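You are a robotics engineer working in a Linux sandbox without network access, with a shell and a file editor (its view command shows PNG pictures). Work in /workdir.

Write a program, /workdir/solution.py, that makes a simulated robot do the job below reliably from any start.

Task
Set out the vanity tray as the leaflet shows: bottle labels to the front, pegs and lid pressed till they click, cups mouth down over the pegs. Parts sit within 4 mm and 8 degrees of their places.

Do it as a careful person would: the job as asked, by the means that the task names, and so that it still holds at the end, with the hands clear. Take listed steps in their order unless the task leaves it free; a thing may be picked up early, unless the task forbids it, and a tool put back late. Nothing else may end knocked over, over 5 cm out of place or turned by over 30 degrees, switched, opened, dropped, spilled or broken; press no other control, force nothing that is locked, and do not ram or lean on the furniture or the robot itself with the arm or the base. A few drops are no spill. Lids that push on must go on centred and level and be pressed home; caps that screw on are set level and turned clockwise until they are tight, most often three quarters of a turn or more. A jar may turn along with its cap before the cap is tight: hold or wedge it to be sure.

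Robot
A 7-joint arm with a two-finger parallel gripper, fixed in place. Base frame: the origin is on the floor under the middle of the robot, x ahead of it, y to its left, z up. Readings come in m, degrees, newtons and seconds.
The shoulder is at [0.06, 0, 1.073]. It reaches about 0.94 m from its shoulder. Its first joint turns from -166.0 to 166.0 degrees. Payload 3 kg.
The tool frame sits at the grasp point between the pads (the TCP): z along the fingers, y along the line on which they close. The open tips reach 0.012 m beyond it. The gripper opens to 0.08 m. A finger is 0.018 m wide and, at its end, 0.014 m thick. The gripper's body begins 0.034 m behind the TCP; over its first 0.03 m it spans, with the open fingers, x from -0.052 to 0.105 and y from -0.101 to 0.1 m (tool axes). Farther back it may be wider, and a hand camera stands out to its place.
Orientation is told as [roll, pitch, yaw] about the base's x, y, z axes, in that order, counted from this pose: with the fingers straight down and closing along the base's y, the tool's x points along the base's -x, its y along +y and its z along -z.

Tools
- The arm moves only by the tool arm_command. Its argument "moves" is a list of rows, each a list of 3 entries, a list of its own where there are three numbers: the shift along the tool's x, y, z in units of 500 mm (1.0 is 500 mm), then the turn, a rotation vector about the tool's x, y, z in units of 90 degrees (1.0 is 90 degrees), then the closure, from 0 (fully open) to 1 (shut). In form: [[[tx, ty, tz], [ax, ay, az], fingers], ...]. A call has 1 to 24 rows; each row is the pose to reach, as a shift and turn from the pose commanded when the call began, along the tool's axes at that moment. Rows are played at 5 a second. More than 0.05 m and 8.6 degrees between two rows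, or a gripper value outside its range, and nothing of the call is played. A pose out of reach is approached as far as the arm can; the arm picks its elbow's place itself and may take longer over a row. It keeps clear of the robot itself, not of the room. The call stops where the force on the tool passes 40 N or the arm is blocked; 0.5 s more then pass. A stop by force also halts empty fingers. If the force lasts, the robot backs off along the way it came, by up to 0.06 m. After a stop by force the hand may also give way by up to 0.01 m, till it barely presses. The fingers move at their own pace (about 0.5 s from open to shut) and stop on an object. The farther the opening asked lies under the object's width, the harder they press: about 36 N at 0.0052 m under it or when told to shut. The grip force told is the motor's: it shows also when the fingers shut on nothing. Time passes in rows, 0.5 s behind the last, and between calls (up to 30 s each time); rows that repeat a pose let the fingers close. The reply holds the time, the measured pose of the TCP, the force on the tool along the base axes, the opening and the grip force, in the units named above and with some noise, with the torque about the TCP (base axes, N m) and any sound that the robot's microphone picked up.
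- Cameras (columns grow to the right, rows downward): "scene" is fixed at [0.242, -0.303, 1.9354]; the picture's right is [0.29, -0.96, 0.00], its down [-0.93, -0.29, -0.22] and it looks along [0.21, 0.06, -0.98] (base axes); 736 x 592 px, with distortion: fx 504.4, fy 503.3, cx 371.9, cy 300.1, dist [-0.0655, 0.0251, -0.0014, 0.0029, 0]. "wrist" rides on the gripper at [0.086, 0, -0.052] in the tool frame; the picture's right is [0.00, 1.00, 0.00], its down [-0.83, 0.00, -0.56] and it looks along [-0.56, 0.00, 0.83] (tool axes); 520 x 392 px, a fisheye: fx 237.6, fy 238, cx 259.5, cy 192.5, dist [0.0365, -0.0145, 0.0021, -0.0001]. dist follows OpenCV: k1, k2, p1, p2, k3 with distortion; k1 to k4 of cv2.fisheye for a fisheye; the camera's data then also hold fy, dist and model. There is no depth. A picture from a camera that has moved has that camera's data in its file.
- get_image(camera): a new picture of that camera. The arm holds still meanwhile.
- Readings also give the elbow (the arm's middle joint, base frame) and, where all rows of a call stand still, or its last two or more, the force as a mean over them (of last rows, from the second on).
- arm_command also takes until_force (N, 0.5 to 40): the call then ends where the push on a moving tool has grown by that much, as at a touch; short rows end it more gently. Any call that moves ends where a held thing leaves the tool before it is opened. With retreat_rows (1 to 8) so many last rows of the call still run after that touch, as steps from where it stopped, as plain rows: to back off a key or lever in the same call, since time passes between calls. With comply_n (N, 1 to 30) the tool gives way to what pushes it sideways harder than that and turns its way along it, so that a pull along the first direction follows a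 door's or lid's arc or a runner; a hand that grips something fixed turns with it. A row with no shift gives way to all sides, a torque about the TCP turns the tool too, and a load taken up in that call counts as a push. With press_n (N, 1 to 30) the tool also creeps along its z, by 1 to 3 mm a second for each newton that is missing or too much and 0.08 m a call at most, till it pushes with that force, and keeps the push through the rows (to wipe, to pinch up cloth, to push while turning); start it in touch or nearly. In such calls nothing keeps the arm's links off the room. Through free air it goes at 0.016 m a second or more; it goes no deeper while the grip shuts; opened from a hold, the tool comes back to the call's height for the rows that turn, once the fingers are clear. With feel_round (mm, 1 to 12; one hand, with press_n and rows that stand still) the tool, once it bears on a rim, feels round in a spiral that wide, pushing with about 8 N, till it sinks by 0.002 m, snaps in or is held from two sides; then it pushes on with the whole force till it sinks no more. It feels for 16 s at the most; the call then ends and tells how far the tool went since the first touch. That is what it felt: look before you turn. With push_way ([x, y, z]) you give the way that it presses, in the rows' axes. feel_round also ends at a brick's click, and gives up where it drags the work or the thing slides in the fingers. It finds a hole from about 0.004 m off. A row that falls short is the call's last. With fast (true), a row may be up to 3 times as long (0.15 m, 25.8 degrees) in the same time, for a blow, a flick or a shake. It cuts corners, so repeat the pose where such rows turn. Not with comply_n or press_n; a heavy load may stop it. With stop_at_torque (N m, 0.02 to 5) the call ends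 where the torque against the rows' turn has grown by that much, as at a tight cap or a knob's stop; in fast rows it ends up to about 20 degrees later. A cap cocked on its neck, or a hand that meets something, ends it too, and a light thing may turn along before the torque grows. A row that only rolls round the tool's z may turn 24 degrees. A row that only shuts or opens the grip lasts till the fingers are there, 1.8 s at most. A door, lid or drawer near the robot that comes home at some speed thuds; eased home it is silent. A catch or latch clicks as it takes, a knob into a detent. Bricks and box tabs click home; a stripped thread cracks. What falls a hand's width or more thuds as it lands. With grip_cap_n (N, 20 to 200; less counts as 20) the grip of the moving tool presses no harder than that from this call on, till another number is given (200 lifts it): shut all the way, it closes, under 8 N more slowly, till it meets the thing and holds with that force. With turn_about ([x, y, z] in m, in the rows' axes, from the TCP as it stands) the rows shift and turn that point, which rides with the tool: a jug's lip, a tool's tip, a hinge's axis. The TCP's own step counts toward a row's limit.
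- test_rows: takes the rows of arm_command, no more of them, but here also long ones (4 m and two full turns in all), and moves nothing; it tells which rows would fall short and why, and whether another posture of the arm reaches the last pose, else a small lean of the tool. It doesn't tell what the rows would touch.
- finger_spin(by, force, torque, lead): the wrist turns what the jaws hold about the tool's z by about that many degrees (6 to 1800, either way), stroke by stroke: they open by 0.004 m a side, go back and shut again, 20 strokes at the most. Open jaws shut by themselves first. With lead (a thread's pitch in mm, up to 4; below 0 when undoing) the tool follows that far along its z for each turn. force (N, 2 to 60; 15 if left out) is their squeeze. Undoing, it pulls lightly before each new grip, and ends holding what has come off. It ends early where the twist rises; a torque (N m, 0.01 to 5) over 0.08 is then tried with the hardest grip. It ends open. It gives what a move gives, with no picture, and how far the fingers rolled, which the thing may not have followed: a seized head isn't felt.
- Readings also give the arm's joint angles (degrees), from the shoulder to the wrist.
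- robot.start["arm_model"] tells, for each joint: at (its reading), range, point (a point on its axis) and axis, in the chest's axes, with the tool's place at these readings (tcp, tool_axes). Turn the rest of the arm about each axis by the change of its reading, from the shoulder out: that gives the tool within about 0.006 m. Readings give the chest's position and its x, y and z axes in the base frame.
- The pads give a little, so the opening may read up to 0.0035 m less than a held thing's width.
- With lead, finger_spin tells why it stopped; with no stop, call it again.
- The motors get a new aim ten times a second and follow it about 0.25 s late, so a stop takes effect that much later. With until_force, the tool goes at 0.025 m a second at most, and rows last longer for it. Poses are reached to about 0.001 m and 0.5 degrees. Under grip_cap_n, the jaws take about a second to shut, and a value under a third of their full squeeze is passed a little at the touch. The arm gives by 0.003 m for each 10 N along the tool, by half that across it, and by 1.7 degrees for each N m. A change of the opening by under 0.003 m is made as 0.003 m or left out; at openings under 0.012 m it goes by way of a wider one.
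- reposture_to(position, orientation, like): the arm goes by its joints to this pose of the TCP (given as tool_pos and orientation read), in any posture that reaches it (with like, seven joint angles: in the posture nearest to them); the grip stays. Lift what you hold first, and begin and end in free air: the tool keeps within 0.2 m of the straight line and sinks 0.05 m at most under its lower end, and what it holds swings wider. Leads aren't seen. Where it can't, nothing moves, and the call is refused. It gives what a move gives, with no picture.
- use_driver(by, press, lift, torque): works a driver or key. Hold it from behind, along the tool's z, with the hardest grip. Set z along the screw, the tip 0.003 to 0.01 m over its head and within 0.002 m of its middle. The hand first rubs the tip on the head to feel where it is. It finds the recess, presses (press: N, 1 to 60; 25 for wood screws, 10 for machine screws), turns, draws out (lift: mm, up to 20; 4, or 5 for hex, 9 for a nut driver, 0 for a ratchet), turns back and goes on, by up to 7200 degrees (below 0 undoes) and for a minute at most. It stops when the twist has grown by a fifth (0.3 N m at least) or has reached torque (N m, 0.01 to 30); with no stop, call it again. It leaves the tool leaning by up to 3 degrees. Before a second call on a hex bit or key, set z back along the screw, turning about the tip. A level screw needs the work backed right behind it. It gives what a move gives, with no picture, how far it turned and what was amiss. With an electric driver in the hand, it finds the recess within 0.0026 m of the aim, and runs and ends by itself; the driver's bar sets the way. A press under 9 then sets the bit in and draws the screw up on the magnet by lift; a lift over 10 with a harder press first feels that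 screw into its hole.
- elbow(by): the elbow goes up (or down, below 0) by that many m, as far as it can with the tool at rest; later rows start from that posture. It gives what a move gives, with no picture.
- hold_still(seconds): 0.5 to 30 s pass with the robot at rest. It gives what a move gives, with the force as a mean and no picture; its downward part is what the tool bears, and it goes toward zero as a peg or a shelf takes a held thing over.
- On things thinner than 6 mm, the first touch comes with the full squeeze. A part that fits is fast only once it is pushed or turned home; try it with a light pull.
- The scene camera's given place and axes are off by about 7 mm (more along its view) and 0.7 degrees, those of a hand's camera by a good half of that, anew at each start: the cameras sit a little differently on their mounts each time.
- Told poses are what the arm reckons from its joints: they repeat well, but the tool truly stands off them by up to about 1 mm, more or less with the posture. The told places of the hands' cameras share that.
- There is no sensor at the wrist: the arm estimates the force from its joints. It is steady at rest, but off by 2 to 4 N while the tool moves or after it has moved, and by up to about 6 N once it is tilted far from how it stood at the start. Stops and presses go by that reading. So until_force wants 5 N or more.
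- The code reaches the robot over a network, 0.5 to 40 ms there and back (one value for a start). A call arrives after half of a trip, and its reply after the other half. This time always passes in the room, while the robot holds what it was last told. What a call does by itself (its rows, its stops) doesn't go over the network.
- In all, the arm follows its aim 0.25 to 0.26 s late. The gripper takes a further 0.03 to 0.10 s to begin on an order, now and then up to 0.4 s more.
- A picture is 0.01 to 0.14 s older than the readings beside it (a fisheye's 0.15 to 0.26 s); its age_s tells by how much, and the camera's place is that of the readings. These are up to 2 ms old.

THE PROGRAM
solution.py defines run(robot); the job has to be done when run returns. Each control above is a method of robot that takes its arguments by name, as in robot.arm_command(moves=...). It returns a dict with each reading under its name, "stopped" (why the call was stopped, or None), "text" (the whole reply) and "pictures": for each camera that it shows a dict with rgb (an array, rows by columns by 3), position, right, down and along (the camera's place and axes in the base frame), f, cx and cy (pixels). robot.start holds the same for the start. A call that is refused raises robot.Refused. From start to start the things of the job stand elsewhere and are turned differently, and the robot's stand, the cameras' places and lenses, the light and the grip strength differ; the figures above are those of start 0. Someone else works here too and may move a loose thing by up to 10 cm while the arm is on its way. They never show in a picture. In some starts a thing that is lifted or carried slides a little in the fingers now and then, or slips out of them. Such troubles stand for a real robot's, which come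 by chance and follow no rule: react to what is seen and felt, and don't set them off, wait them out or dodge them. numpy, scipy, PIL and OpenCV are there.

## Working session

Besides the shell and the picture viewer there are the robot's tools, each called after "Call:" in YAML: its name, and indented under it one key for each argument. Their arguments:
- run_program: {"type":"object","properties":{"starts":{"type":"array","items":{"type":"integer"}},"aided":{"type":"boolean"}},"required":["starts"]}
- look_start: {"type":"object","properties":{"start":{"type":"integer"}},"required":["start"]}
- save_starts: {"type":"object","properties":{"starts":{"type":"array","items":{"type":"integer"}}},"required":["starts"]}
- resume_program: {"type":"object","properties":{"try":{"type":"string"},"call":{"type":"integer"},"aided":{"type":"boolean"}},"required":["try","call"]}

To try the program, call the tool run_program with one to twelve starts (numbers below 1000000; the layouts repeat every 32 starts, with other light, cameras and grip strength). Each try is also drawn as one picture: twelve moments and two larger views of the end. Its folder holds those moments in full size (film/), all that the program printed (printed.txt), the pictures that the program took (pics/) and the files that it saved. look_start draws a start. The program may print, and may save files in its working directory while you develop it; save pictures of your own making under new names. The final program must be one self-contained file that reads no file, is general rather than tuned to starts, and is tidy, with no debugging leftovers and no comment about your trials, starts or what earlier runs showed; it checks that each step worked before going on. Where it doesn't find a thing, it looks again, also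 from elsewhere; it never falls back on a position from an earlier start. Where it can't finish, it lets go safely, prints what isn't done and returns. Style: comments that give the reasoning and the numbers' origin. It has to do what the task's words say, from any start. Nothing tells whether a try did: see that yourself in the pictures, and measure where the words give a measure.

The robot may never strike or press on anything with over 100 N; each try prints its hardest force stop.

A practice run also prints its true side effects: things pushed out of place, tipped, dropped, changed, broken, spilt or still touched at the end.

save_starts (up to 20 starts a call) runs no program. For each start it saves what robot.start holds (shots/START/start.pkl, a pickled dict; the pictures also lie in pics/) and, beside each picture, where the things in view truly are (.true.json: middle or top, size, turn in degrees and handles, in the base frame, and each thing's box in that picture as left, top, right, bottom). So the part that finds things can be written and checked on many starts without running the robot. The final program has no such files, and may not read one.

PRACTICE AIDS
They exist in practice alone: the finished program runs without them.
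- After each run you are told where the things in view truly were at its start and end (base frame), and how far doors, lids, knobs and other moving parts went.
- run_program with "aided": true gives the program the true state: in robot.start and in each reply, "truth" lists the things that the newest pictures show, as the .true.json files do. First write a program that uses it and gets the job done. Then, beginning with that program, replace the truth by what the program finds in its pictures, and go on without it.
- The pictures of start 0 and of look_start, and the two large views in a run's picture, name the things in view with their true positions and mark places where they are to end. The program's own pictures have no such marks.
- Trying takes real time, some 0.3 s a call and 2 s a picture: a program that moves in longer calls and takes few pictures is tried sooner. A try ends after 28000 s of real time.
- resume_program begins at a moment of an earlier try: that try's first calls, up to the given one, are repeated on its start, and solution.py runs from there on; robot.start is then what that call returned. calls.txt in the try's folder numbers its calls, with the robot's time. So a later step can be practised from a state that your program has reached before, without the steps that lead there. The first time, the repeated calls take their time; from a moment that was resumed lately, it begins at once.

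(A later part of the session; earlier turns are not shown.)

Call:
run_program:
  starts: [200,203,204,192,193,194,195,196,197,199,205,209]
  aided: true

```text
start 200: the program ran to its end; ended at 1070 s after 644 calls; force stops 0; side effects: none; picture: runs/041_start200/film.png
truly, at the start (base frame, m): hand wash dispenser middle [0.117, 0.588, 0.835], turned 131.0 degrees; amenity caddy middle [0.328, 0.482, 0.771], turned -152.0 degrees; shower cap carton middle [0.052, 0.523, 0.79], turned 132.0 degrees; cotton bud carton middle [0.059, 0.451, 0.79], turned 167.0 degrees; teal dental kit middle [0.29, 0.587, 0.84], turned 45.0 degrees; comb carton middle [0.261, 0.559, 0.82], turned 45.0 degrees; orange dental kit middle [0.237, 0.535, 0.84], turned 45.0 degrees; welcome sign middle [0.123, 0.419, 0.785], turned 45.0 degrees; rinse cup middle [0.685, -0.002, 0.782], turned -52.0 degrees; rinse cup middle [0.825, 0.131, 0.782], turned -146.0 degrees; shampoo miniature middle [0.54, 0.017, 0.781], turned 111.0 degrees; conditioner miniature middle [0.176, 0.344, 0.781], turned 179.0 degrees; shower gel miniature middle [0.381, 0.147, 0.781], turned -157.0 degrees; body lotion miniature middle [0.481, 0.04, 0.781], turned -131.0 degrees; china soap dish middle [0.266, 0.304, 0.751], turned -78.0 degrees; lavender soap middle [0.295, 0.162, 0.75], turned -127.0 degrees
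truly, at the end (base frame, m): hand wash dispenser middle [0.436, 0.399, 0.845], turned -44.0 degrees; amenity caddy middle [0.509, 0.332, 0.781], turned -45.0 degrees; shower cap carton middle [0.483, 0.339, 0.805], turned 135.0 degrees; cotton bud carton middle [0.516, 0.306, 0.805], turned 135.0 degrees; teal dental kit middle [0.496, 0.363, 0.85], turned -45.0 degrees; comb carton middle [0.519, 0.34, 0.83], turned -45.0 degrees; orange dental kit middle [0.54, 0.319, 0.85], turned -45.0 degrees; welcome sign middle [0.599, 0.112, 0.79], turned -45.0 degrees; rinse cup middle [0.684, 0.156, 0.792], turned -53.0 degrees; rinse cup middle [0.628, 0.214, 0.792], turned -147.0 degrees; shampoo miniature middle [0.438, 0.276, 0.791], turned -45.0 degrees; conditioner miniature middle [0.47, 0.244, 0.791], turned -45.0 degrees; shower gel miniature middle [0.501, 0.212, 0.791], turned -45.0 degrees; body lotion miniature middle [0.534, 0.181, 0.791], turned -43.0 degrees; china soap dish middle [0.382, 0.333, 0.761], turned 135.0 degrees; lavender soap middle [0.187, 0.48, 0.785], turned 96.0 degrees
soap: the soap slipped out of the fingers.
The soap is nowhere to be seen.
The soap is nowhere to be seen.
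The soap is nowhere to be seen.
Not done: soap.

start 203: the program ran to its end; ended at 2700 s after 1299 calls; force stops 0; side effects: none; picture: runs/041_start203/film.png
truly, at the start (base frame, m): hand wash dispenser middle [0.487, 0.531, 0.835], turned 175.0 degrees; amenity caddy middle [0.311, 0.385, 0.771], turned 21.0 degrees; shower cap carton middle [0.649, 0.475, 0.79], turned 3.0 degrees; cotton bud carton middle [0.354, 0.635, 0.79], turned 47.0 degrees; teal dental kit middle [0.303, 0.539, 0.84], turned 36.0 degrees; comb carton middle [0.271, 0.516, 0.82], turned 36.0 degrees; orange dental kit middle [0.243, 0.496, 0.84], turned 36.0 degrees; welcome sign middle [0.111, 0.4, 0.785], turned 36.0 degrees; rinse cup middle [0.633, -0.103, 0.782], turned -71.0 degrees; rinse cup middle [0.805, -0.044, 0.782], turned -58.0 degrees; shampoo miniature middle [0.436, 0.06, 0.781], turned -137.0 degrees; conditioner miniature middle [0.344, 0.234, 0.781], turned -107.0 degrees; shower gel miniature middle [0.711, -0.158, 0.781], turned 62.0 degrees; body lotion miniature middle [0.36, 0.155, 0.781], turned 31.0 degrees; china soap dish middle [0.204, 0.296, 0.751], turned 29.0 degrees; lavender soap middle [0.277, 0.196, 0.75], turned -30.0 degrees
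truly, at the end (base frame, m): hand wash dispenser middle [0.471, 0.364, 0.845], turned -46.0 degrees; amenity caddy middle [0.544, 0.295, 0.781], turned -45.0 degrees; shower cap carton middle [0.519, 0.302, 0.805], turned -45.0 degrees; cotton bud carton middle [0.55, 0.27, 0.805], turned 135.0 degrees; teal dental kit middle [0.532, 0.327, 0.85], turned -45.0 degrees; comb carton middle [0.553, 0.304, 0.83], turned -45.0 degrees; orange dental kit middle [0.576, 0.282, 0.85], turned -45.0 degrees; welcome sign middle [0.633, 0.075, 0.79], turned -45.0 degrees; rinse cup middle [0.719, 0.12, 0.792], turned -70.0 degrees; rinse cup middle [0.805, -0.044, 0.782], turned -58.0 degrees; conditioner miniature middle [0.504, 0.208, 0.791], turned -45.0 degrees; shower gel miniature middle [0.536, 0.175, 0.791], turned -48.0 degrees; body lotion miniature middle [0.568, 0.144, 0.791], turned -44.0 degrees; china soap dish middle [0.417, 0.297, 0.761], turned -45.0 degrees; lavender soap middle [0.417, 0.297, 0.774], turned -45.0 degrees; cotton pad jar middle [0.613, 0.228, 0.777], turned 4.0 degrees
left peg: the left peg slipped out of the fingers.
left peg: the left peg slipped out of the fingers.
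left peg: held as it is now, it leaves the hand no room.
left peg: the fingers did not close on the left peg.
Not done: left peg, left cup.

start 204: the program ran to its end; ended at 829 s after 524 calls; force stops 0; side effects: none; picture: runs/041_start204/film.png
truly, at the start (base frame, m): hand wash dispenser middle [0.259, 0.673, 0.835], turned -162.0 degrees; amenity caddy middle [0.443, 0.506, 0.771], turned 48.0 degrees; shower cap carton middle [0.268, 0.431, 0.79], turned 46.0 degrees; cotton bud carton middle [0.661, 0.567, 0.79], turned 155.0 degrees; teal dental kit middle [0.493, 0.695, 0.84], turned 49.0 degrees; comb carton middle [0.467, 0.665, 0.82], turned 49.0 degrees; orange dental kit middle [0.444, 0.639, 0.84], turned 49.0 degrees; welcome sign middle [0.338, 0.516, 0.785], turned 49.0 degrees; rinse cup middle [0.844, 0.05, 0.782], turned 153.0 degrees; rinse cup middle [0.936, 0.127, 0.782], turned -150.0 degrees; shampoo miniature middle [0.414, 0.288, 0.781], turned 159.0 degrees; conditioner miniature middle [0.592, 0.048, 0.781], turned 119.0 degrees; shower gel miniature middle [0.673, 0.131, 0.781], turned -28.0 degrees; body lotion miniature middle [0.531, 0.211, 0.781], turned 28.0 degrees; china soap dish middle [0.375, 0.36, 0.751], turned -153.0 degrees; lavender soap middle [0.485, 0.262, 0.75], turned 136.0 degrees
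truly, at the end (base frame, m): hand wash dispenser middle [0.576, 0.471, 0.845], turned -45.0 degrees; amenity caddy middle [0.651, 0.403, 0.781], turned -45.0 degrees; shower cap carton middle [0.626, 0.409, 0.805], turned 135.0 degrees; cotton bud carton middle [0.659, 0.376, 0.805], turned 135.0 degrees; teal dental kit middle [0.639, 0.435, 0.85], turned -45.0 degrees; comb carton middle [0.66, 0.411, 0.83], turned -45.0 degrees; orange dental kit middle [0.683, 0.389, 0.85], turned -45.0 degrees; welcome sign middle [0.74, 0.182, 0.79], turned -45.0 degrees; rinse cup middle [0.769, 0.283, 0.792], turned 151.0 degrees; rinse cup middle [0.827, 0.227, 0.792], turned -75.0 degrees; shampoo miniature middle [0.58, 0.346, 0.791], turned -44.0 degrees; conditioner miniature middle [0.611, 0.314, 0.791], turned -45.0 degrees; shower gel miniature middle [0.643, 0.282, 0.791], turned -44.0 degrees; body lotion miniature middle [0.675, 0.25, 0.791], turned -46.0 degrees; china soap dish middle [0.525, 0.403, 0.761], turned 135.0 degrees; lavender soap middle [0.525, 0.404, 0.774], turned 135.0 degrees
The tray is set out.

start 192: the program ran to its end; ended at 984 s after 618 calls; force stops 0; side effects: none; picture: runs/041_start192/film.png
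truly, at the start (base frame, m): hand wash dispenser middle [0.822, -0.07, 0.835], turned 38.0 degrees; amenity caddy middle [0.399, 0.023, 0.771], turned 1.0 degrees; shower cap carton middle [0.369, 0.271, 0.79], turned -90.0 degrees; cotton bud carton middle [0.351, -0.246, 0.79], turned 107.0 degrees; teal dental kit middle [0.62, 0.16, 0.84], turned 0.0 degrees; comb carton middle [0.58, 0.16, 0.82], turned 0.0 degrees; orange dental kit middle [0.546, 0.16, 0.84], turned 0.0 degrees; welcome sign middle [0.383, 0.159, 0.785], turned 0.0 degrees; rinse cup middle [0.461, -0.554, 0.782], turned 105.0 degrees; rinse cup middle [0.647, -0.588, 0.782], turned -101.0 degrees; shampoo miniature middle [0.414, -0.238, 0.781], turned -107.0 degrees; conditioner miniature middle [0.308, -0.427, 0.781], turned 100.0 degrees; shower gel miniature middle [0.427, -0.67, 0.781], turned 20.0 degrees; body lotion miniature middle [0.403, -0.399, 0.781], turned -169.0 degrees; china soap dish middle [0.56, 0.312, 0.751], turned -91.0 degrees; lavender soap middle [0.324, -0.078, 0.75], turned 82.0 degrees
truly, at the end (base frame, m): hand wash dispenser middle [0.59, -0.075, 0.845], turned -89.0 degrees; amenity caddy middle [0.595, -0.176, 0.781], turned -90.0 degrees; shower cap carton middle [0.582, -0.153, 0.805], turned 90.0 degrees; cotton bud carton middle [0.582, -0.198, 0.805], turned 90.0 degrees; teal dental kit middle [0.607, -0.144, 0.85], turned -90.0 degrees; comb carton middle [0.608, -0.175, 0.83], turned -90.0 degrees; orange dental kit middle [0.608, -0.207, 0.85], turned -90.0 degrees; welcome sign middle [0.502, -0.394, 0.79], turned -90.0 degrees; rinse cup middle [0.595, -0.424, 0.792], turned 105.0 degrees; rinse cup middle [0.595, -0.343, 0.792], turned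 -100.0 degrees; shampoo miniature middle [0.504, -0.166, 0.791], turned -89.0 degrees; conditioner miniature middle [0.505, -0.21, 0.791], turned -90.0 degrees; shower gel miniature middle [0.505, -0.256, 0.791], turned -92.0 degrees; body lotion miniature middle [0.505, -0.301, 0.791], turned -89.0 degrees; china soap dish middle [0.506, -0.085, 0.761], turned 90.0 degrees; lavender soap middle [0.505, -0.085, 0.774], turned -90.0 degrees
yellow carton: the yellow carton slipped out of the fingers.
The tray is set out.

start 193: the program ran to its end; ended at 884 s after 563 calls; force stops 0; side effects: none; picture: runs/041_start193/film.png
truly, at the start (base frame, m): hand wash dispenser middle [0.344, 0.558, 0.835], turned -9.0 degrees; amenity caddy middle [0.27, 0.489, 0.771], turned -42.0 degrees; shower cap carton middle [0.132, 0.677, 0.79], turned 161.0 degrees; cotton bud carton middle [0.104, 0.593, 0.79], turned -55.0 degrees; teal dental kit middle [0.312, 0.711, 0.84], turned 47.0 degrees; comb carton middle [0.285, 0.682, 0.82], turned 47.0 degrees; orange dental kit middle [0.262, 0.657, 0.84], turned 47.0 degrees; welcome sign middle [0.153, 0.536, 0.785], turned 47.0 degrees; rinse cup middle [0.743, 0.099, 0.782], turned -3.0 degrees; rinse cup middle [0.797, 0.195, 0.782], turned -46.0 degrees; shampoo miniature middle [0.563, 0.098, 0.781], turned 45.0 degrees; conditioner miniature middle [0.412, 0.278, 0.781], turned -165.0 degrees; shower gel miniature middle [0.535, 0.187, 0.781], turned -167.0 degrees; body lotion miniature middle [0.313, 0.264, 0.781], turned -136.0 degrees; china soap dish middle [0.327, 0.368, 0.751], turned -27.0 degrees; lavender soap middle [0.511, 0.673, 0.75], turned -41.0 degrees
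truly, at the end (base frame, m): hand wash dispenser middle [0.471, 0.506, 0.845], turned -45.0 degrees; amenity caddy middle [0.545, 0.439, 0.781], turned -45.0 degrees; shower cap carton middle [0.52, 0.445, 0.805], turned 135.0 degrees; cotton bud carton middle [0.551, 0.412, 0.805], turned -45.0 degrees; teal dental kit middle [0.532, 0.47, 0.85], turned -45.0 degrees; comb carton middle [0.553, 0.447, 0.83], turned -45.0 degrees; orange dental kit middle [0.576, 0.425, 0.85], turned -46.0 degrees; welcome sign middle [0.634, 0.218, 0.79], turned -45.0 degrees; rinse cup middle [0.721, 0.262, 0.792], turned -1.0 degrees; rinse cup middle [0.663, 0.32, 0.792], turned -45.0 degrees; shampoo miniature middle [0.473, 0.382, 0.791], turned -45.0 degrees; conditioner miniature middle [0.505, 0.35, 0.791], turned -45.0 degrees; shower gel miniature middle [0.536, 0.318, 0.791], turned -43.0 degrees; body lotion miniature middle [0.569, 0.285, 0.791], turned -47.0 degrees; china soap dish middle [0.418, 0.439, 0.761], turned 135.0 degrees; lavender soap middle [0.417, 0.439, 0.774], turned -46.0 degrees
caddy: the caddy slipped out of the fingers.
caddy: the hand met something on its way down.
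body lotion: the body lotion slipped out of the fingers.
The tray is set out.

start 194: the program ran to its end; ended at 874 s after 556 calls; force stops 0; side effects: none; picture: runs/041_start194/film.png
truly, at the start (base frame, m): hand wash dispenser middle [0.469, 0.684, 0.835], turned 104.0 degrees; amenity caddy middle [0.392, 0.281, 0.771], turned 44.0 degrees; shower cap carton middle [0.424, 0.388, 0.79], turned 144.0 degrees; cotton bud carton middle [0.221, 0.372, 0.79], turned -93.0 degrees; teal dental kit middle [0.431, 0.516, 0.84], turned 45.0 degrees; comb carton middle [0.403, 0.488, 0.82], turned 45.0 degrees; orange dental kit middle [0.379, 0.464, 0.84], turned 45.0 degrees; welcome sign middle [0.264, 0.348, 0.785], turned 45.0 degrees; rinse cup middle [0.838, -0.098, 0.782], turned -164.0 degrees; rinse cup middle [0.943, 0.044, 0.782], turned -65.0 degrees; shampoo miniature middle [0.551, 0.089, 0.781], turned 76.0 degrees; conditioner miniature middle [0.636, -0.023, 0.781], turned 143.0 degrees; shower gel miniature middle [0.56, 0.002, 0.781], turned -46.0 degrees; body lotion miniature middle [0.477, 0.054, 0.781], turned -74.0 degrees; china soap dish middle [0.293, 0.231, 0.751], turned -30.0 degrees; lavender soap middle [0.391, 0.164, 0.75], turned -33.0 degrees
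truly, at the end (base frame, m): hand wash dispenser middle [0.576, 0.33, 0.845], turned -45.0 degrees; amenity caddy middle [0.651, 0.261, 0.781], turned -45.0 degrees; shower cap carton middle [0.625, 0.268, 0.805], turned 135.0 degrees; cotton bud carton middle [0.657, 0.237, 0.805], turned -45.0 degrees; teal dental kit middle [0.639, 0.293, 0.85], turned -44.0 degrees; comb carton middle [0.66, 0.269, 0.83], turned -46.0 degrees; orange dental kit middle [0.682, 0.248, 0.85], turned -45.0 degrees; welcome sign middle [0.74, 0.041, 0.79], turned -45.0 degrees; rinse cup middle [0.827, 0.086, 0.792], turned -164.0 degrees; rinse cup middle [0.769, 0.143, 0.792], turned -65.0 degrees; shampoo miniature middle [0.58, 0.205, 0.791], turned -44.0 degrees; conditioner miniature middle [0.612, 0.173, 0.791], turned -45.0 degrees; shower gel miniature middle [0.644, 0.142, 0.791], turned -44.0 degrees; body lotion miniature middle [0.675, 0.11, 0.791], turned -44.0 degrees; china soap dish middle [0.524, 0.262, 0.761], turned 135.0 degrees; lavender soap middle [0.525, 0.262, 0.774], turned 135.0 degrees
The tray is set out.

start 195: the program ran to its end; ended at 971 s after 598 calls; force stops 0; side effects: none; picture: runs/041_start195/film.png
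truly, at the start (base frame, m): hand wash dispenser middle [0.546, 0.098, 0.835], turned -167.0 degrees; amenity caddy middle [0.403, 0.133, 0.771], turned 5.0 degrees; shower cap carton middle [0.679, 0.14, 0.79], turned 153.0 degrees; cotton bud carton middle [0.468, 0.269, 0.79], turned -113.0 degrees; teal dental kit middle [0.57, 0.21, 0.84], turned 0.0 degrees; comb carton middle [0.53, 0.21, 0.82], turned 0.0 degrees; orange dental kit middle [0.496, 0.21, 0.84], turned 0.0 degrees; welcome sign middle [0.333, 0.209, 0.785], turned 0.0 degrees; rinse cup middle [0.428, -0.502, 0.782], turned -100.0 degrees; rinse cup middle [0.542, -0.558, 0.782], turned 23.0 degrees; shampoo miniature middle [0.349, -0.293, 0.781], turned 78.0 degrees; conditioner miniature middle [0.357, -0.118, 0.781], turned -59.0 degrees; shower gel miniature middle [0.284, -0.605, 0.781], turned -36.0 degrees; body lotion miniature middle [0.288, 0.14, 0.781], turned 64.0 degrees; china soap dish middle [0.312, 0.052, 0.751], turned -4.0 degrees; lavender soap middle [0.287, -0.123, 0.75], turned 149.0 degrees
truly, at the end (base frame, m): hand wash dispenser middle [0.541, -0.025, 0.845], turned -89.0 degrees; amenity caddy middle [0.544, -0.125, 0.781], turned -90.0 degrees; shower cap carton middle [0.531, -0.101, 0.805], turned 90.0 degrees; cotton bud carton middle [0.53, -0.148, 0.805], turned 89.0 degrees; teal dental kit middle [0.557, -0.095, 0.85], turned -90.0 degrees; comb carton middle [0.557, -0.125, 0.83], turned -90.0 degrees; orange dental kit middle [0.558, -0.156, 0.85], turned -90.0 degrees; welcome sign middle [0.453, -0.345, 0.79], turned -90.0 degrees; rinse cup middle [0.545, -0.374, 0.792], turned -101.0 degrees; rinse cup middle [0.545, -0.293, 0.792], turned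 11.0 degrees; shampoo miniature middle [0.455, -0.114, 0.791], turned -90.0 degrees; conditioner miniature middle [0.455, -0.16, 0.791], turned -91.0 degrees; shower gel miniature middle [0.454, -0.204, 0.791], turned -86.0 degrees; body lotion miniature middle [0.455, -0.25, 0.791], turned -90.0 degrees; china soap dish middle [0.455, -0.035, 0.761], turned 90.0 degrees; lavender soap middle [0.455, -0.036, 0.774], turned -90.0 degrees
left cup: the left cup slipped out of the fingers.
shower gel: the shower gel slipped out of the fingers.
The tray is set out.

start 196: the program ran to its end; ended at 1196 s after 642 calls; force stops 0; side effects: vt peg1 on the floor; picture: runs/041_start196/film.png
truly, at the start (base frame, m): hand wash dispenser middle [0.644, 0.462, 0.835], turned 69.0 degrees; amenity caddy middle [0.35, 0.409, 0.771], turned 66.0 degrees; shower cap carton middle [0.466, 0.658, 0.79], turned 106.0 degrees; cotton bud carton middle [0.563, 0.56, 0.79], turned 92.0 degrees; teal dental kit middle [0.327, 0.66, 0.84], turned 57.0 degrees; comb carton middle [0.305, 0.626, 0.82], turned 57.0 degrees; orange dental kit middle [0.286, 0.598, 0.84], turned 57.0 degrees; welcome sign middle [0.199, 0.46, 0.785], turned 57.0 degrees; rinse cup middle [0.77, -0.031, 0.782], turned -44.0 degrees; rinse cup middle [0.874, 0.039, 0.782], turned 136.0 degrees; shampoo miniature middle [0.542, 0.115, 0.781], turned -78.0 degrees; conditioner miniature middle [0.449, 0.146, 0.781], turned -120.0 degrees; shower gel miniature middle [0.508, 0.033, 0.781], turned 32.0 degrees; body lotion miniature middle [0.407, 0.193, 0.781], turned -12.0 degrees; china soap dish middle [0.24, 0.317, 0.751], turned -173.0 degrees; lavender soap middle [0.337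, 0.237, 0.75], turned -36.0 degrees
truly, at the end (base frame, m): hand wash dispenser middle [0.505, 0.399, 0.845], turned -44.0 degrees; amenity caddy middle [0.58, 0.333, 0.781], turned -45.0 degrees; shower cap carton middle [0.553, 0.34, 0.805], turned 135.0 degrees; cotton bud carton middle [0.586, 0.307, 0.805], turned 135.0 degrees; teal dental kit middle [0.566, 0.363, 0.85], turned -45.0 degrees; comb carton middle [0.59, 0.342, 0.83], turned -45.0 degrees; orange dental kit middle [0.611, 0.319, 0.85], turned -45.0 degrees; welcome sign middle [0.669, 0.112, 0.79], turned -45.0 degrees; rinse cup middle [0.756, 0.157, 0.792], turned -44.0 degrees; rinse cup middle [0.874, 0.039, 0.782], turned 136.0 degrees; shampoo miniature middle [0.509, 0.275, 0.791], turned -45.0 degrees; conditioner miniature middle [0.541, 0.244, 0.791], turned -44.0 degrees; shower gel miniature middle [0.573, 0.212, 0.791], turned -45.0 degrees; body lotion miniature middle [0.605, 0.18, 0.791], turned -46.0 degrees; china soap dish middle [0.454, 0.332, 0.761], turned 135.0 degrees; lavender soap middle [0.453, 0.332, 0.774], turned -45.0 degrees
left peg: the left peg slipped out of the fingers.
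The left peg is nowhere to be seen.
The left peg is nowhere to be seen.
The left peg is nowhere to be seen.
Not done: left peg, left cup.

start 197: the program ran to its end; ended at 810 s after 513 calls; force stops 0; side effects: none; picture: runs/041_start197/film.png
truly, at the start (base frame, m): hand wash dispenser middle [0.501, 0.556, 0.835], turned 172.0 degrees; amenity caddy middle [0.359, 0.397, 0.771], turned 46.0 degrees; shower cap carton middle [0.438, 0.447, 0.79], turned 50.0 degrees; cotton bud carton middle [0.269, 0.432, 0.79], turned -150.0 degrees; teal dental kit middle [0.395, 0.682, 0.84], turned 42.0 degrees; comb carton middle [0.366, 0.656, 0.82], turned 42.0 degrees; orange dental kit middle [0.341, 0.633, 0.84], turned 42.0 degrees; welcome sign middle [0.221, 0.522, 0.785], turned 42.0 degrees; rinse cup middle [0.783, -0.018, 0.782], turned -63.0 degrees; rinse cup middle [0.839, 0.086, 0.782], turned -31.0 degrees; shampoo miniature middle [0.431, 0.153, 0.781], turned 46.0 degrees; conditioner miniature middle [0.613, 0.52, 0.781], turned -124.0 degrees; shower gel miniature middle [0.63, -0.006, 0.781], turned 0.0 degrees; body lotion miniature middle [0.252, 0.265, 0.781], turned 167.0 degrees; china soap dish middle [0.227, 0.344, 0.751], turned -117.0 degrees; lavender soap middle [0.325, 0.223, 0.75], turned -33.0 degrees
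truly, at the end (base frame, m): hand wash dispenser middle [0.506, 0.401, 0.845], turned -45.0 degrees; amenity caddy middle [0.58, 0.331, 0.781], turned -45.0 degrees; shower cap carton middle [0.554, 0.338, 0.805], turned 135.0 degrees; cotton bud carton middle [0.587, 0.305, 0.805], turned 135.0 degrees; teal dental kit middle [0.568, 0.362, 0.85], turned -45.0 degrees; comb carton middle [0.589, 0.34, 0.83], turned -45.0 degrees; orange dental kit middle [0.611, 0.317, 0.85], turned -45.0 degrees; welcome sign middle [0.669, 0.112, 0.79], turned -45.0 degrees; rinse cup middle [0.699, 0.213, 0.792], turned -59.0 degrees; rinse cup middle [0.756, 0.156, 0.792], turned -30.0 degrees; shampoo miniature middle [0.509, 0.275, 0.791], turned -44.0 degrees; conditioner miniature middle [0.541, 0.244, 0.791], turned -46.0 degrees; shower gel miniature middle [0.573, 0.211, 0.791], turned -46.0 degrees; body lotion miniature middle [0.605, 0.18, 0.791], turned -45.0 degrees; china soap dish middle [0.453, 0.333, 0.761], turned 135.0 degrees; lavender soap middle [0.453, 0.332, 0.774], turned -44.0 degrees
The tray is set out.

start 199: the program ran to its end; ended at 979 s after 612 calls; force stops 0; side effects: none; picture: runs/041_start199/film.png
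truly, at the start (base frame, m): hand wash dispenser middle [0.432, 0.479, 0.835], turned -53.0 degrees; amenity caddy middle [0.608, 0.651, 0.771], turned -11.0 degrees; shower cap carton middle [0.355, 0.66, 0.79], turned 63.0 degrees; cotton bud carton middle [0.513, 0.71, 0.79], turned 114.0 degrees; teal dental kit middle [0.434, 0.644, 0.84], turned 44.0 degrees; comb carton middle [0.405, 0.616, 0.82], turned 44.0 degrees; orange dental kit middle [0.38, 0.593, 0.84], turned 44.0 degrees; welcome sign middle [0.264, 0.479, 0.785], turned 44.0 degrees; rinse cup middle [0.821, 0.055, 0.782], turned -151.0 degrees; rinse cup middle [0.914, 0.126, 0.782], turned -35.0 degrees; shampoo miniature middle [0.702, 0.048, 0.781], turned -135.0 degrees; conditioner miniature middle [0.526, 0.253, 0.781], turned -105.0 degrees; shower gel miniature middle [0.363, 0.286, 0.781], turned 80.0 degrees; body lotion miniature middle [0.499, 0.176, 0.781], turned 119.0 degrees; china soap dish middle [0.372, 0.391, 0.751], turned -71.0 degrees; lavender soap middle [0.459, 0.231, 0.75], turned -46.0 degrees
truly, at the end (base frame, m): hand wash dispenser middle [0.577, 0.47, 0.845], turned -44.0 degrees; amenity caddy middle [0.651, 0.403, 0.781], turned -45.0 degrees; shower cap carton middle [0.627, 0.409, 0.805], turned 135.0 degrees; cotton bud carton middle [0.659, 0.377, 0.805], turned 135.0 degrees; teal dental kit middle [0.638, 0.434, 0.85], turned -46.0 degrees; comb carton middle [0.66, 0.411, 0.83], turned -45.0 degrees; orange dental kit middle [0.683, 0.389, 0.85], turned -45.0 degrees; welcome sign middle [0.74, 0.182, 0.79], turned -45.0 degrees; rinse cup middle [0.827, 0.226, 0.792], turned 30.0 degrees; rinse cup middle [0.769, 0.284, 0.792], turned -36.0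 degrees; shampoo miniature middle [0.579, 0.346, 0.791], turned -45.0 degrees; conditioner miniature middle [0.612, 0.314, 0.791], turned -45.0 degrees; shower gel miniature middle [0.643, 0.283, 0.791], turned -44.0 degrees; body lotion miniature middle [0.676, 0.251, 0.791], turned -45.0 degrees; china soap dish middle [0.524, 0.403, 0.761], turned 135.0 degrees; lavender soap middle [0.524, 0.403, 0.774], turned 135.0 degrees
The tray is set out.

start 205: the program ran to its end; ended at 781 s after 505 calls; force stops 0; side effects: none; picture: runs/041_start205/film.png
truly, at the start (base frame, m): hand wash dispenser middle [0.379, 0.681, 0.835], turned 59.0 degrees; amenity caddy middle [0.273, 0.489, 0.771], turned 0.0 degrees; shower cap carton middle [0.275, 0.754, 0.79], turned -131.0 degrees; cotton bud carton middle [0.483, 0.549, 0.79], turned -117.0 degrees; teal dental kit middle [0.255, 0.622, 0.84], turned 45.0 degrees; comb carton middle [0.226, 0.594, 0.82], turned 45.0 degrees; orange dental kit middle [0.202, 0.57, 0.84], turned 45.0 degrees; welcome sign middle [0.088, 0.454, 0.785], turned 45.0 degrees; rinse cup middle [0.686, 0.034, 0.782], turned -36.0 degrees; rinse cup middle [0.772, 0.101, 0.782], turned 33.0 degrees; shampoo miniature middle [0.459, -0.002, 0.781], turned 177.0 degrees; conditioner miniature middle [0.161, 0.273, 0.781], turned -43.0 degrees; shower gel miniature middle [0.34, 0.151, 0.781], turned 137.0 degrees; body lotion miniature middle [0.496, 0.09, 0.781], turned -5.0 degrees; china soap dish middle [0.164, 0.381, 0.751], turned -23.0 degrees; lavender soap middle [0.296, 0.248, 0.75], turned 30.0 degrees
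truly, at the end (base frame, m): hand wash dispenser middle [0.4, 0.436, 0.845], turned -48.0 degrees; amenity caddy middle [0.473, 0.367, 0.781], turned -45.0 degrees; shower cap carton middle [0.448, 0.374, 0.805], turned -45.0 degrees; cotton bud carton middle [0.479, 0.342, 0.805], turned -45.0 degrees; teal dental kit middle [0.46, 0.398, 0.85], turned -45.0 degrees; comb carton middle [0.482, 0.375, 0.83], turned -45.0 degrees; orange dental kit middle [0.504, 0.353, 0.85], turned -45.0 degrees; welcome sign middle [0.563, 0.147, 0.79], turned -45.0 degrees; rinse cup middle [0.65, 0.191, 0.792], turned -34.0 degrees; rinse cup middle [0.593, 0.248, 0.792], turned 30.0 degrees; shampoo miniature middle [0.403, 0.311, 0.791], turned -45.0 degrees; conditioner miniature middle [0.435, 0.279, 0.791], turned -43.0 degrees; shower gel miniature middle [0.466, 0.247, 0.791], turned -45.0 degrees; body lotion miniature middle [0.499, 0.215, 0.791], turned -46.0 degrees; china soap dish middle [0.347, 0.367, 0.761], turned 135.0 degrees; lavender soap middle [0.347, 0.367, 0.774], turned 134.0 degrees
The tray is set out.

start 209: the program ran to its end; ended at 874 s after 565 calls; force stops 0; side effects: none; picture: runs/041_start209/film.png
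truly, at the start (base frame, m): hand wash dispenser middle [0.571, -0.01, 0.835], turned -89.0 degrees; amenity caddy middle [0.429, 0.019, 0.771], turned 13.0 degrees; shower cap carton middle [0.513, 0.237, 0.79], turned -178.0 degrees; cotton bud carton middle [0.664, -0.035, 0.79], turned 17.0 degrees; teal dental kit middle [0.574, 0.11, 0.84], turned -1.0 degrees; comb carton middle [0.534, 0.111, 0.82], turned -1.0 degrees; orange dental kit middle [0.5, 0.111, 0.84], turned -1.0 degrees; welcome sign middle [0.337, 0.111, 0.785], turned -1.0 degrees; rinse cup middle [0.426, -0.636, 0.782], turned -92.0 degrees; rinse cup middle [0.527, -0.584, 0.782], turned -94.0 degrees; shampoo miniature middle [0.265, -0.055, 0.781], turned 139.0 degrees; conditioner miniature middle [0.376, -0.075, 0.781], turned -84.0 degrees; shower gel miniature middle [0.333, -0.271, 0.781], turned 176.0 degrees; body lotion miniature middle [0.344, -0.341, 0.781], turned 129.0 degrees; china soap dish middle [0.309, 0.02, 0.751], turned 166.0 degrees; lavender soap middle [0.339, -0.168, 0.75], turned 15.0 degrees
truly, at the end (base frame, m): hand wash dispenser middle [0.54, -0.125, 0.845], turned -91.0 degrees; amenity caddy middle [0.544, -0.225, 0.781], turned -90.0 degrees; shower cap carton middle [0.531, -0.202, 0.805], turned -91.0 degrees; cotton bud carton middle [0.531, -0.247, 0.805], turned 90.0 degrees; teal dental kit middle [0.557, -0.195, 0.85], turned -90.0 degrees; comb carton middle [0.557, -0.225, 0.83], turned -91.0 degrees; orange dental kit middle [0.557, -0.257, 0.85], turned -91.0 degrees; welcome sign middle [0.452, -0.444, 0.79], turned -90.0 degrees; rinse cup middle [0.545, -0.474, 0.792], turned -92.0 degrees; rinse cup middle [0.544, -0.393, 0.792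], turned -95.0 degrees; shampoo miniature middle [0.455, -0.215, 0.791], turned -89.0 degrees; conditioner miniature middle [0.455, -0.26, 0.791], turned -89.0 degrees; shower gel miniature middle [0.454, -0.304, 0.791], turned -87.0 degrees; body lotion miniature middle [0.454, -0.35, 0.791], turned -87.0 degrees; china soap dish middle [0.456, -0.136, 0.761], turned -90.0 degrees; lavender soap middle [0.455, -0.136, 0.774], turned 90.0 degrees
The tray is set out.
```

```bash
cd /workdir && cat runs/041_start200/notes.txt | tail -60
```

```text
  latest 0.81
  hover 0.77 [-0.4 -2.3  0.3] 0.0
  closed w19.8 f28.9 s0.84 r0.92 [-0.6  0.2 -0.4]
  gauge 0.94 [ 1.7  0.  -0.7] slid 0.94 [ 1.9  0.  -0.9] 475
  label 2
  host tray [-0.3  0.4  0.3]
  lowered [0. 0.] [ 0.3 -0.   0.4] of 10.0 [1.7, -0.1, 1.4] 478
  after 0.58 rival 0.00 [ 0.6 -0.1  0.5] 0.0
  label after 0.0
shower gel seat cost 6.0 w 20 [-69.  -8.] call 481
  latest 0.57
  hover 0.61 [ 0.2 -0.9  0.1] 0.0
  closed w19.8 f29.0 s0.99 r0.98 [-0.1  0.2 -0.2]
  gauge 0.86 [-0.  -0.3  0.1] slid 0.86 [-0.3 -0.3  0.7] 497
  label 2
  host tray [ 0.5 -0.5 -0.1]
  lowered [0. 0.] [0.1 0.2 0.2] of 10.0 [-1.2, -0.8, 1.4] 500
  after 0.64 rival 0.00 [ 0.1  0.5 -0.1] 0.0
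  label after 0.0
body lotion seat cost 2.8 w 20 [-47.  -8.] call 503
  latest 0.67
  hover 0.69 [ 0.8 -0.6  0.2] 0.0
  closed w19.8 f29.1 s0.84 r0.90 [ 0.  -0.4 -0. ]
  gauge 0.82 [-0.1 -0.5  0.1] slid 0.86 [-0.4 -0.6  0.8] 519
  label 4
  host tray [-0.1  0.   0.5]
  lowered [0. 0.] [ 0.8  0.5 -0.2] of 10.0 [-1.5, -0.3, 1.7] 522
  after 0.72 rival 0.00 [ 0.3  0.9 -0.1] 0.0
  label after 2
sign seat cost 0.3 w 3 [-135.    8.] call 525
  latest 0.28
  holder 0.25 [-0.8 -0.6  0.4]
  hover 0.65 [-1.1 -0.2  0.2] 0.1
  closed w2.6 f29.3 s0.82 r0.95 [ 0.  -0.1 -0. ]
  felt -0.1 548
  host tray [-0.8  0.1  0.2]
  lowered [0. 0.] [ 0.3 -0.1 -0.5] of 10.0 [0.1, -1.2, 2.3] 552
  after 0.70 rival 0.34 [0.8 1.1 0.1] 9.9
  after 0.64 rival 0.40 [0.8 0.9 0.2] 9.9
  after 0.71 rival 0.34 [0.8 0.9 0.5] 10.0
sign seat cost 0.0 w 3 [-45.  -1.] call 563
  latest 0.55
  holder 0.66 [ 0.7 -1.  -0.1]
  hover 0.59 [ 1.6 -0.5 -0.4] 0.3
  closed w2.6 f29.0 s0.70 r0.74 [-0.6  0.2 -0.2]
  felt 0.2 582
  host tray [ 0.3 -0.1  0. ]
  lowered [0. 0.] [ 0.5 -0.1  0.1] of 10.0 [0.3, 0.5, 1.5] 586
  after 0.72 rival 0.22 [1.4 0.9 0.2] 1.9
   search soap 0.00 1 0.00
   search soap 0.03 0 0.00
   search soap 0.06 2 -0.02
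   afar 0.00
TROUBLE lost soap
   search soap 0.00 1 0.00
   search soap 0.03 0 0.00
   search soap 0.06 2 -0.01
   afar 0.00
TROUBLE lost soap
TIMES 1216 cpu 104 {'arm_command': (425, 782), 'get_image': (186, 180), 'reposture_to': (29, 31), 'hold_still': (4, 7)}
```

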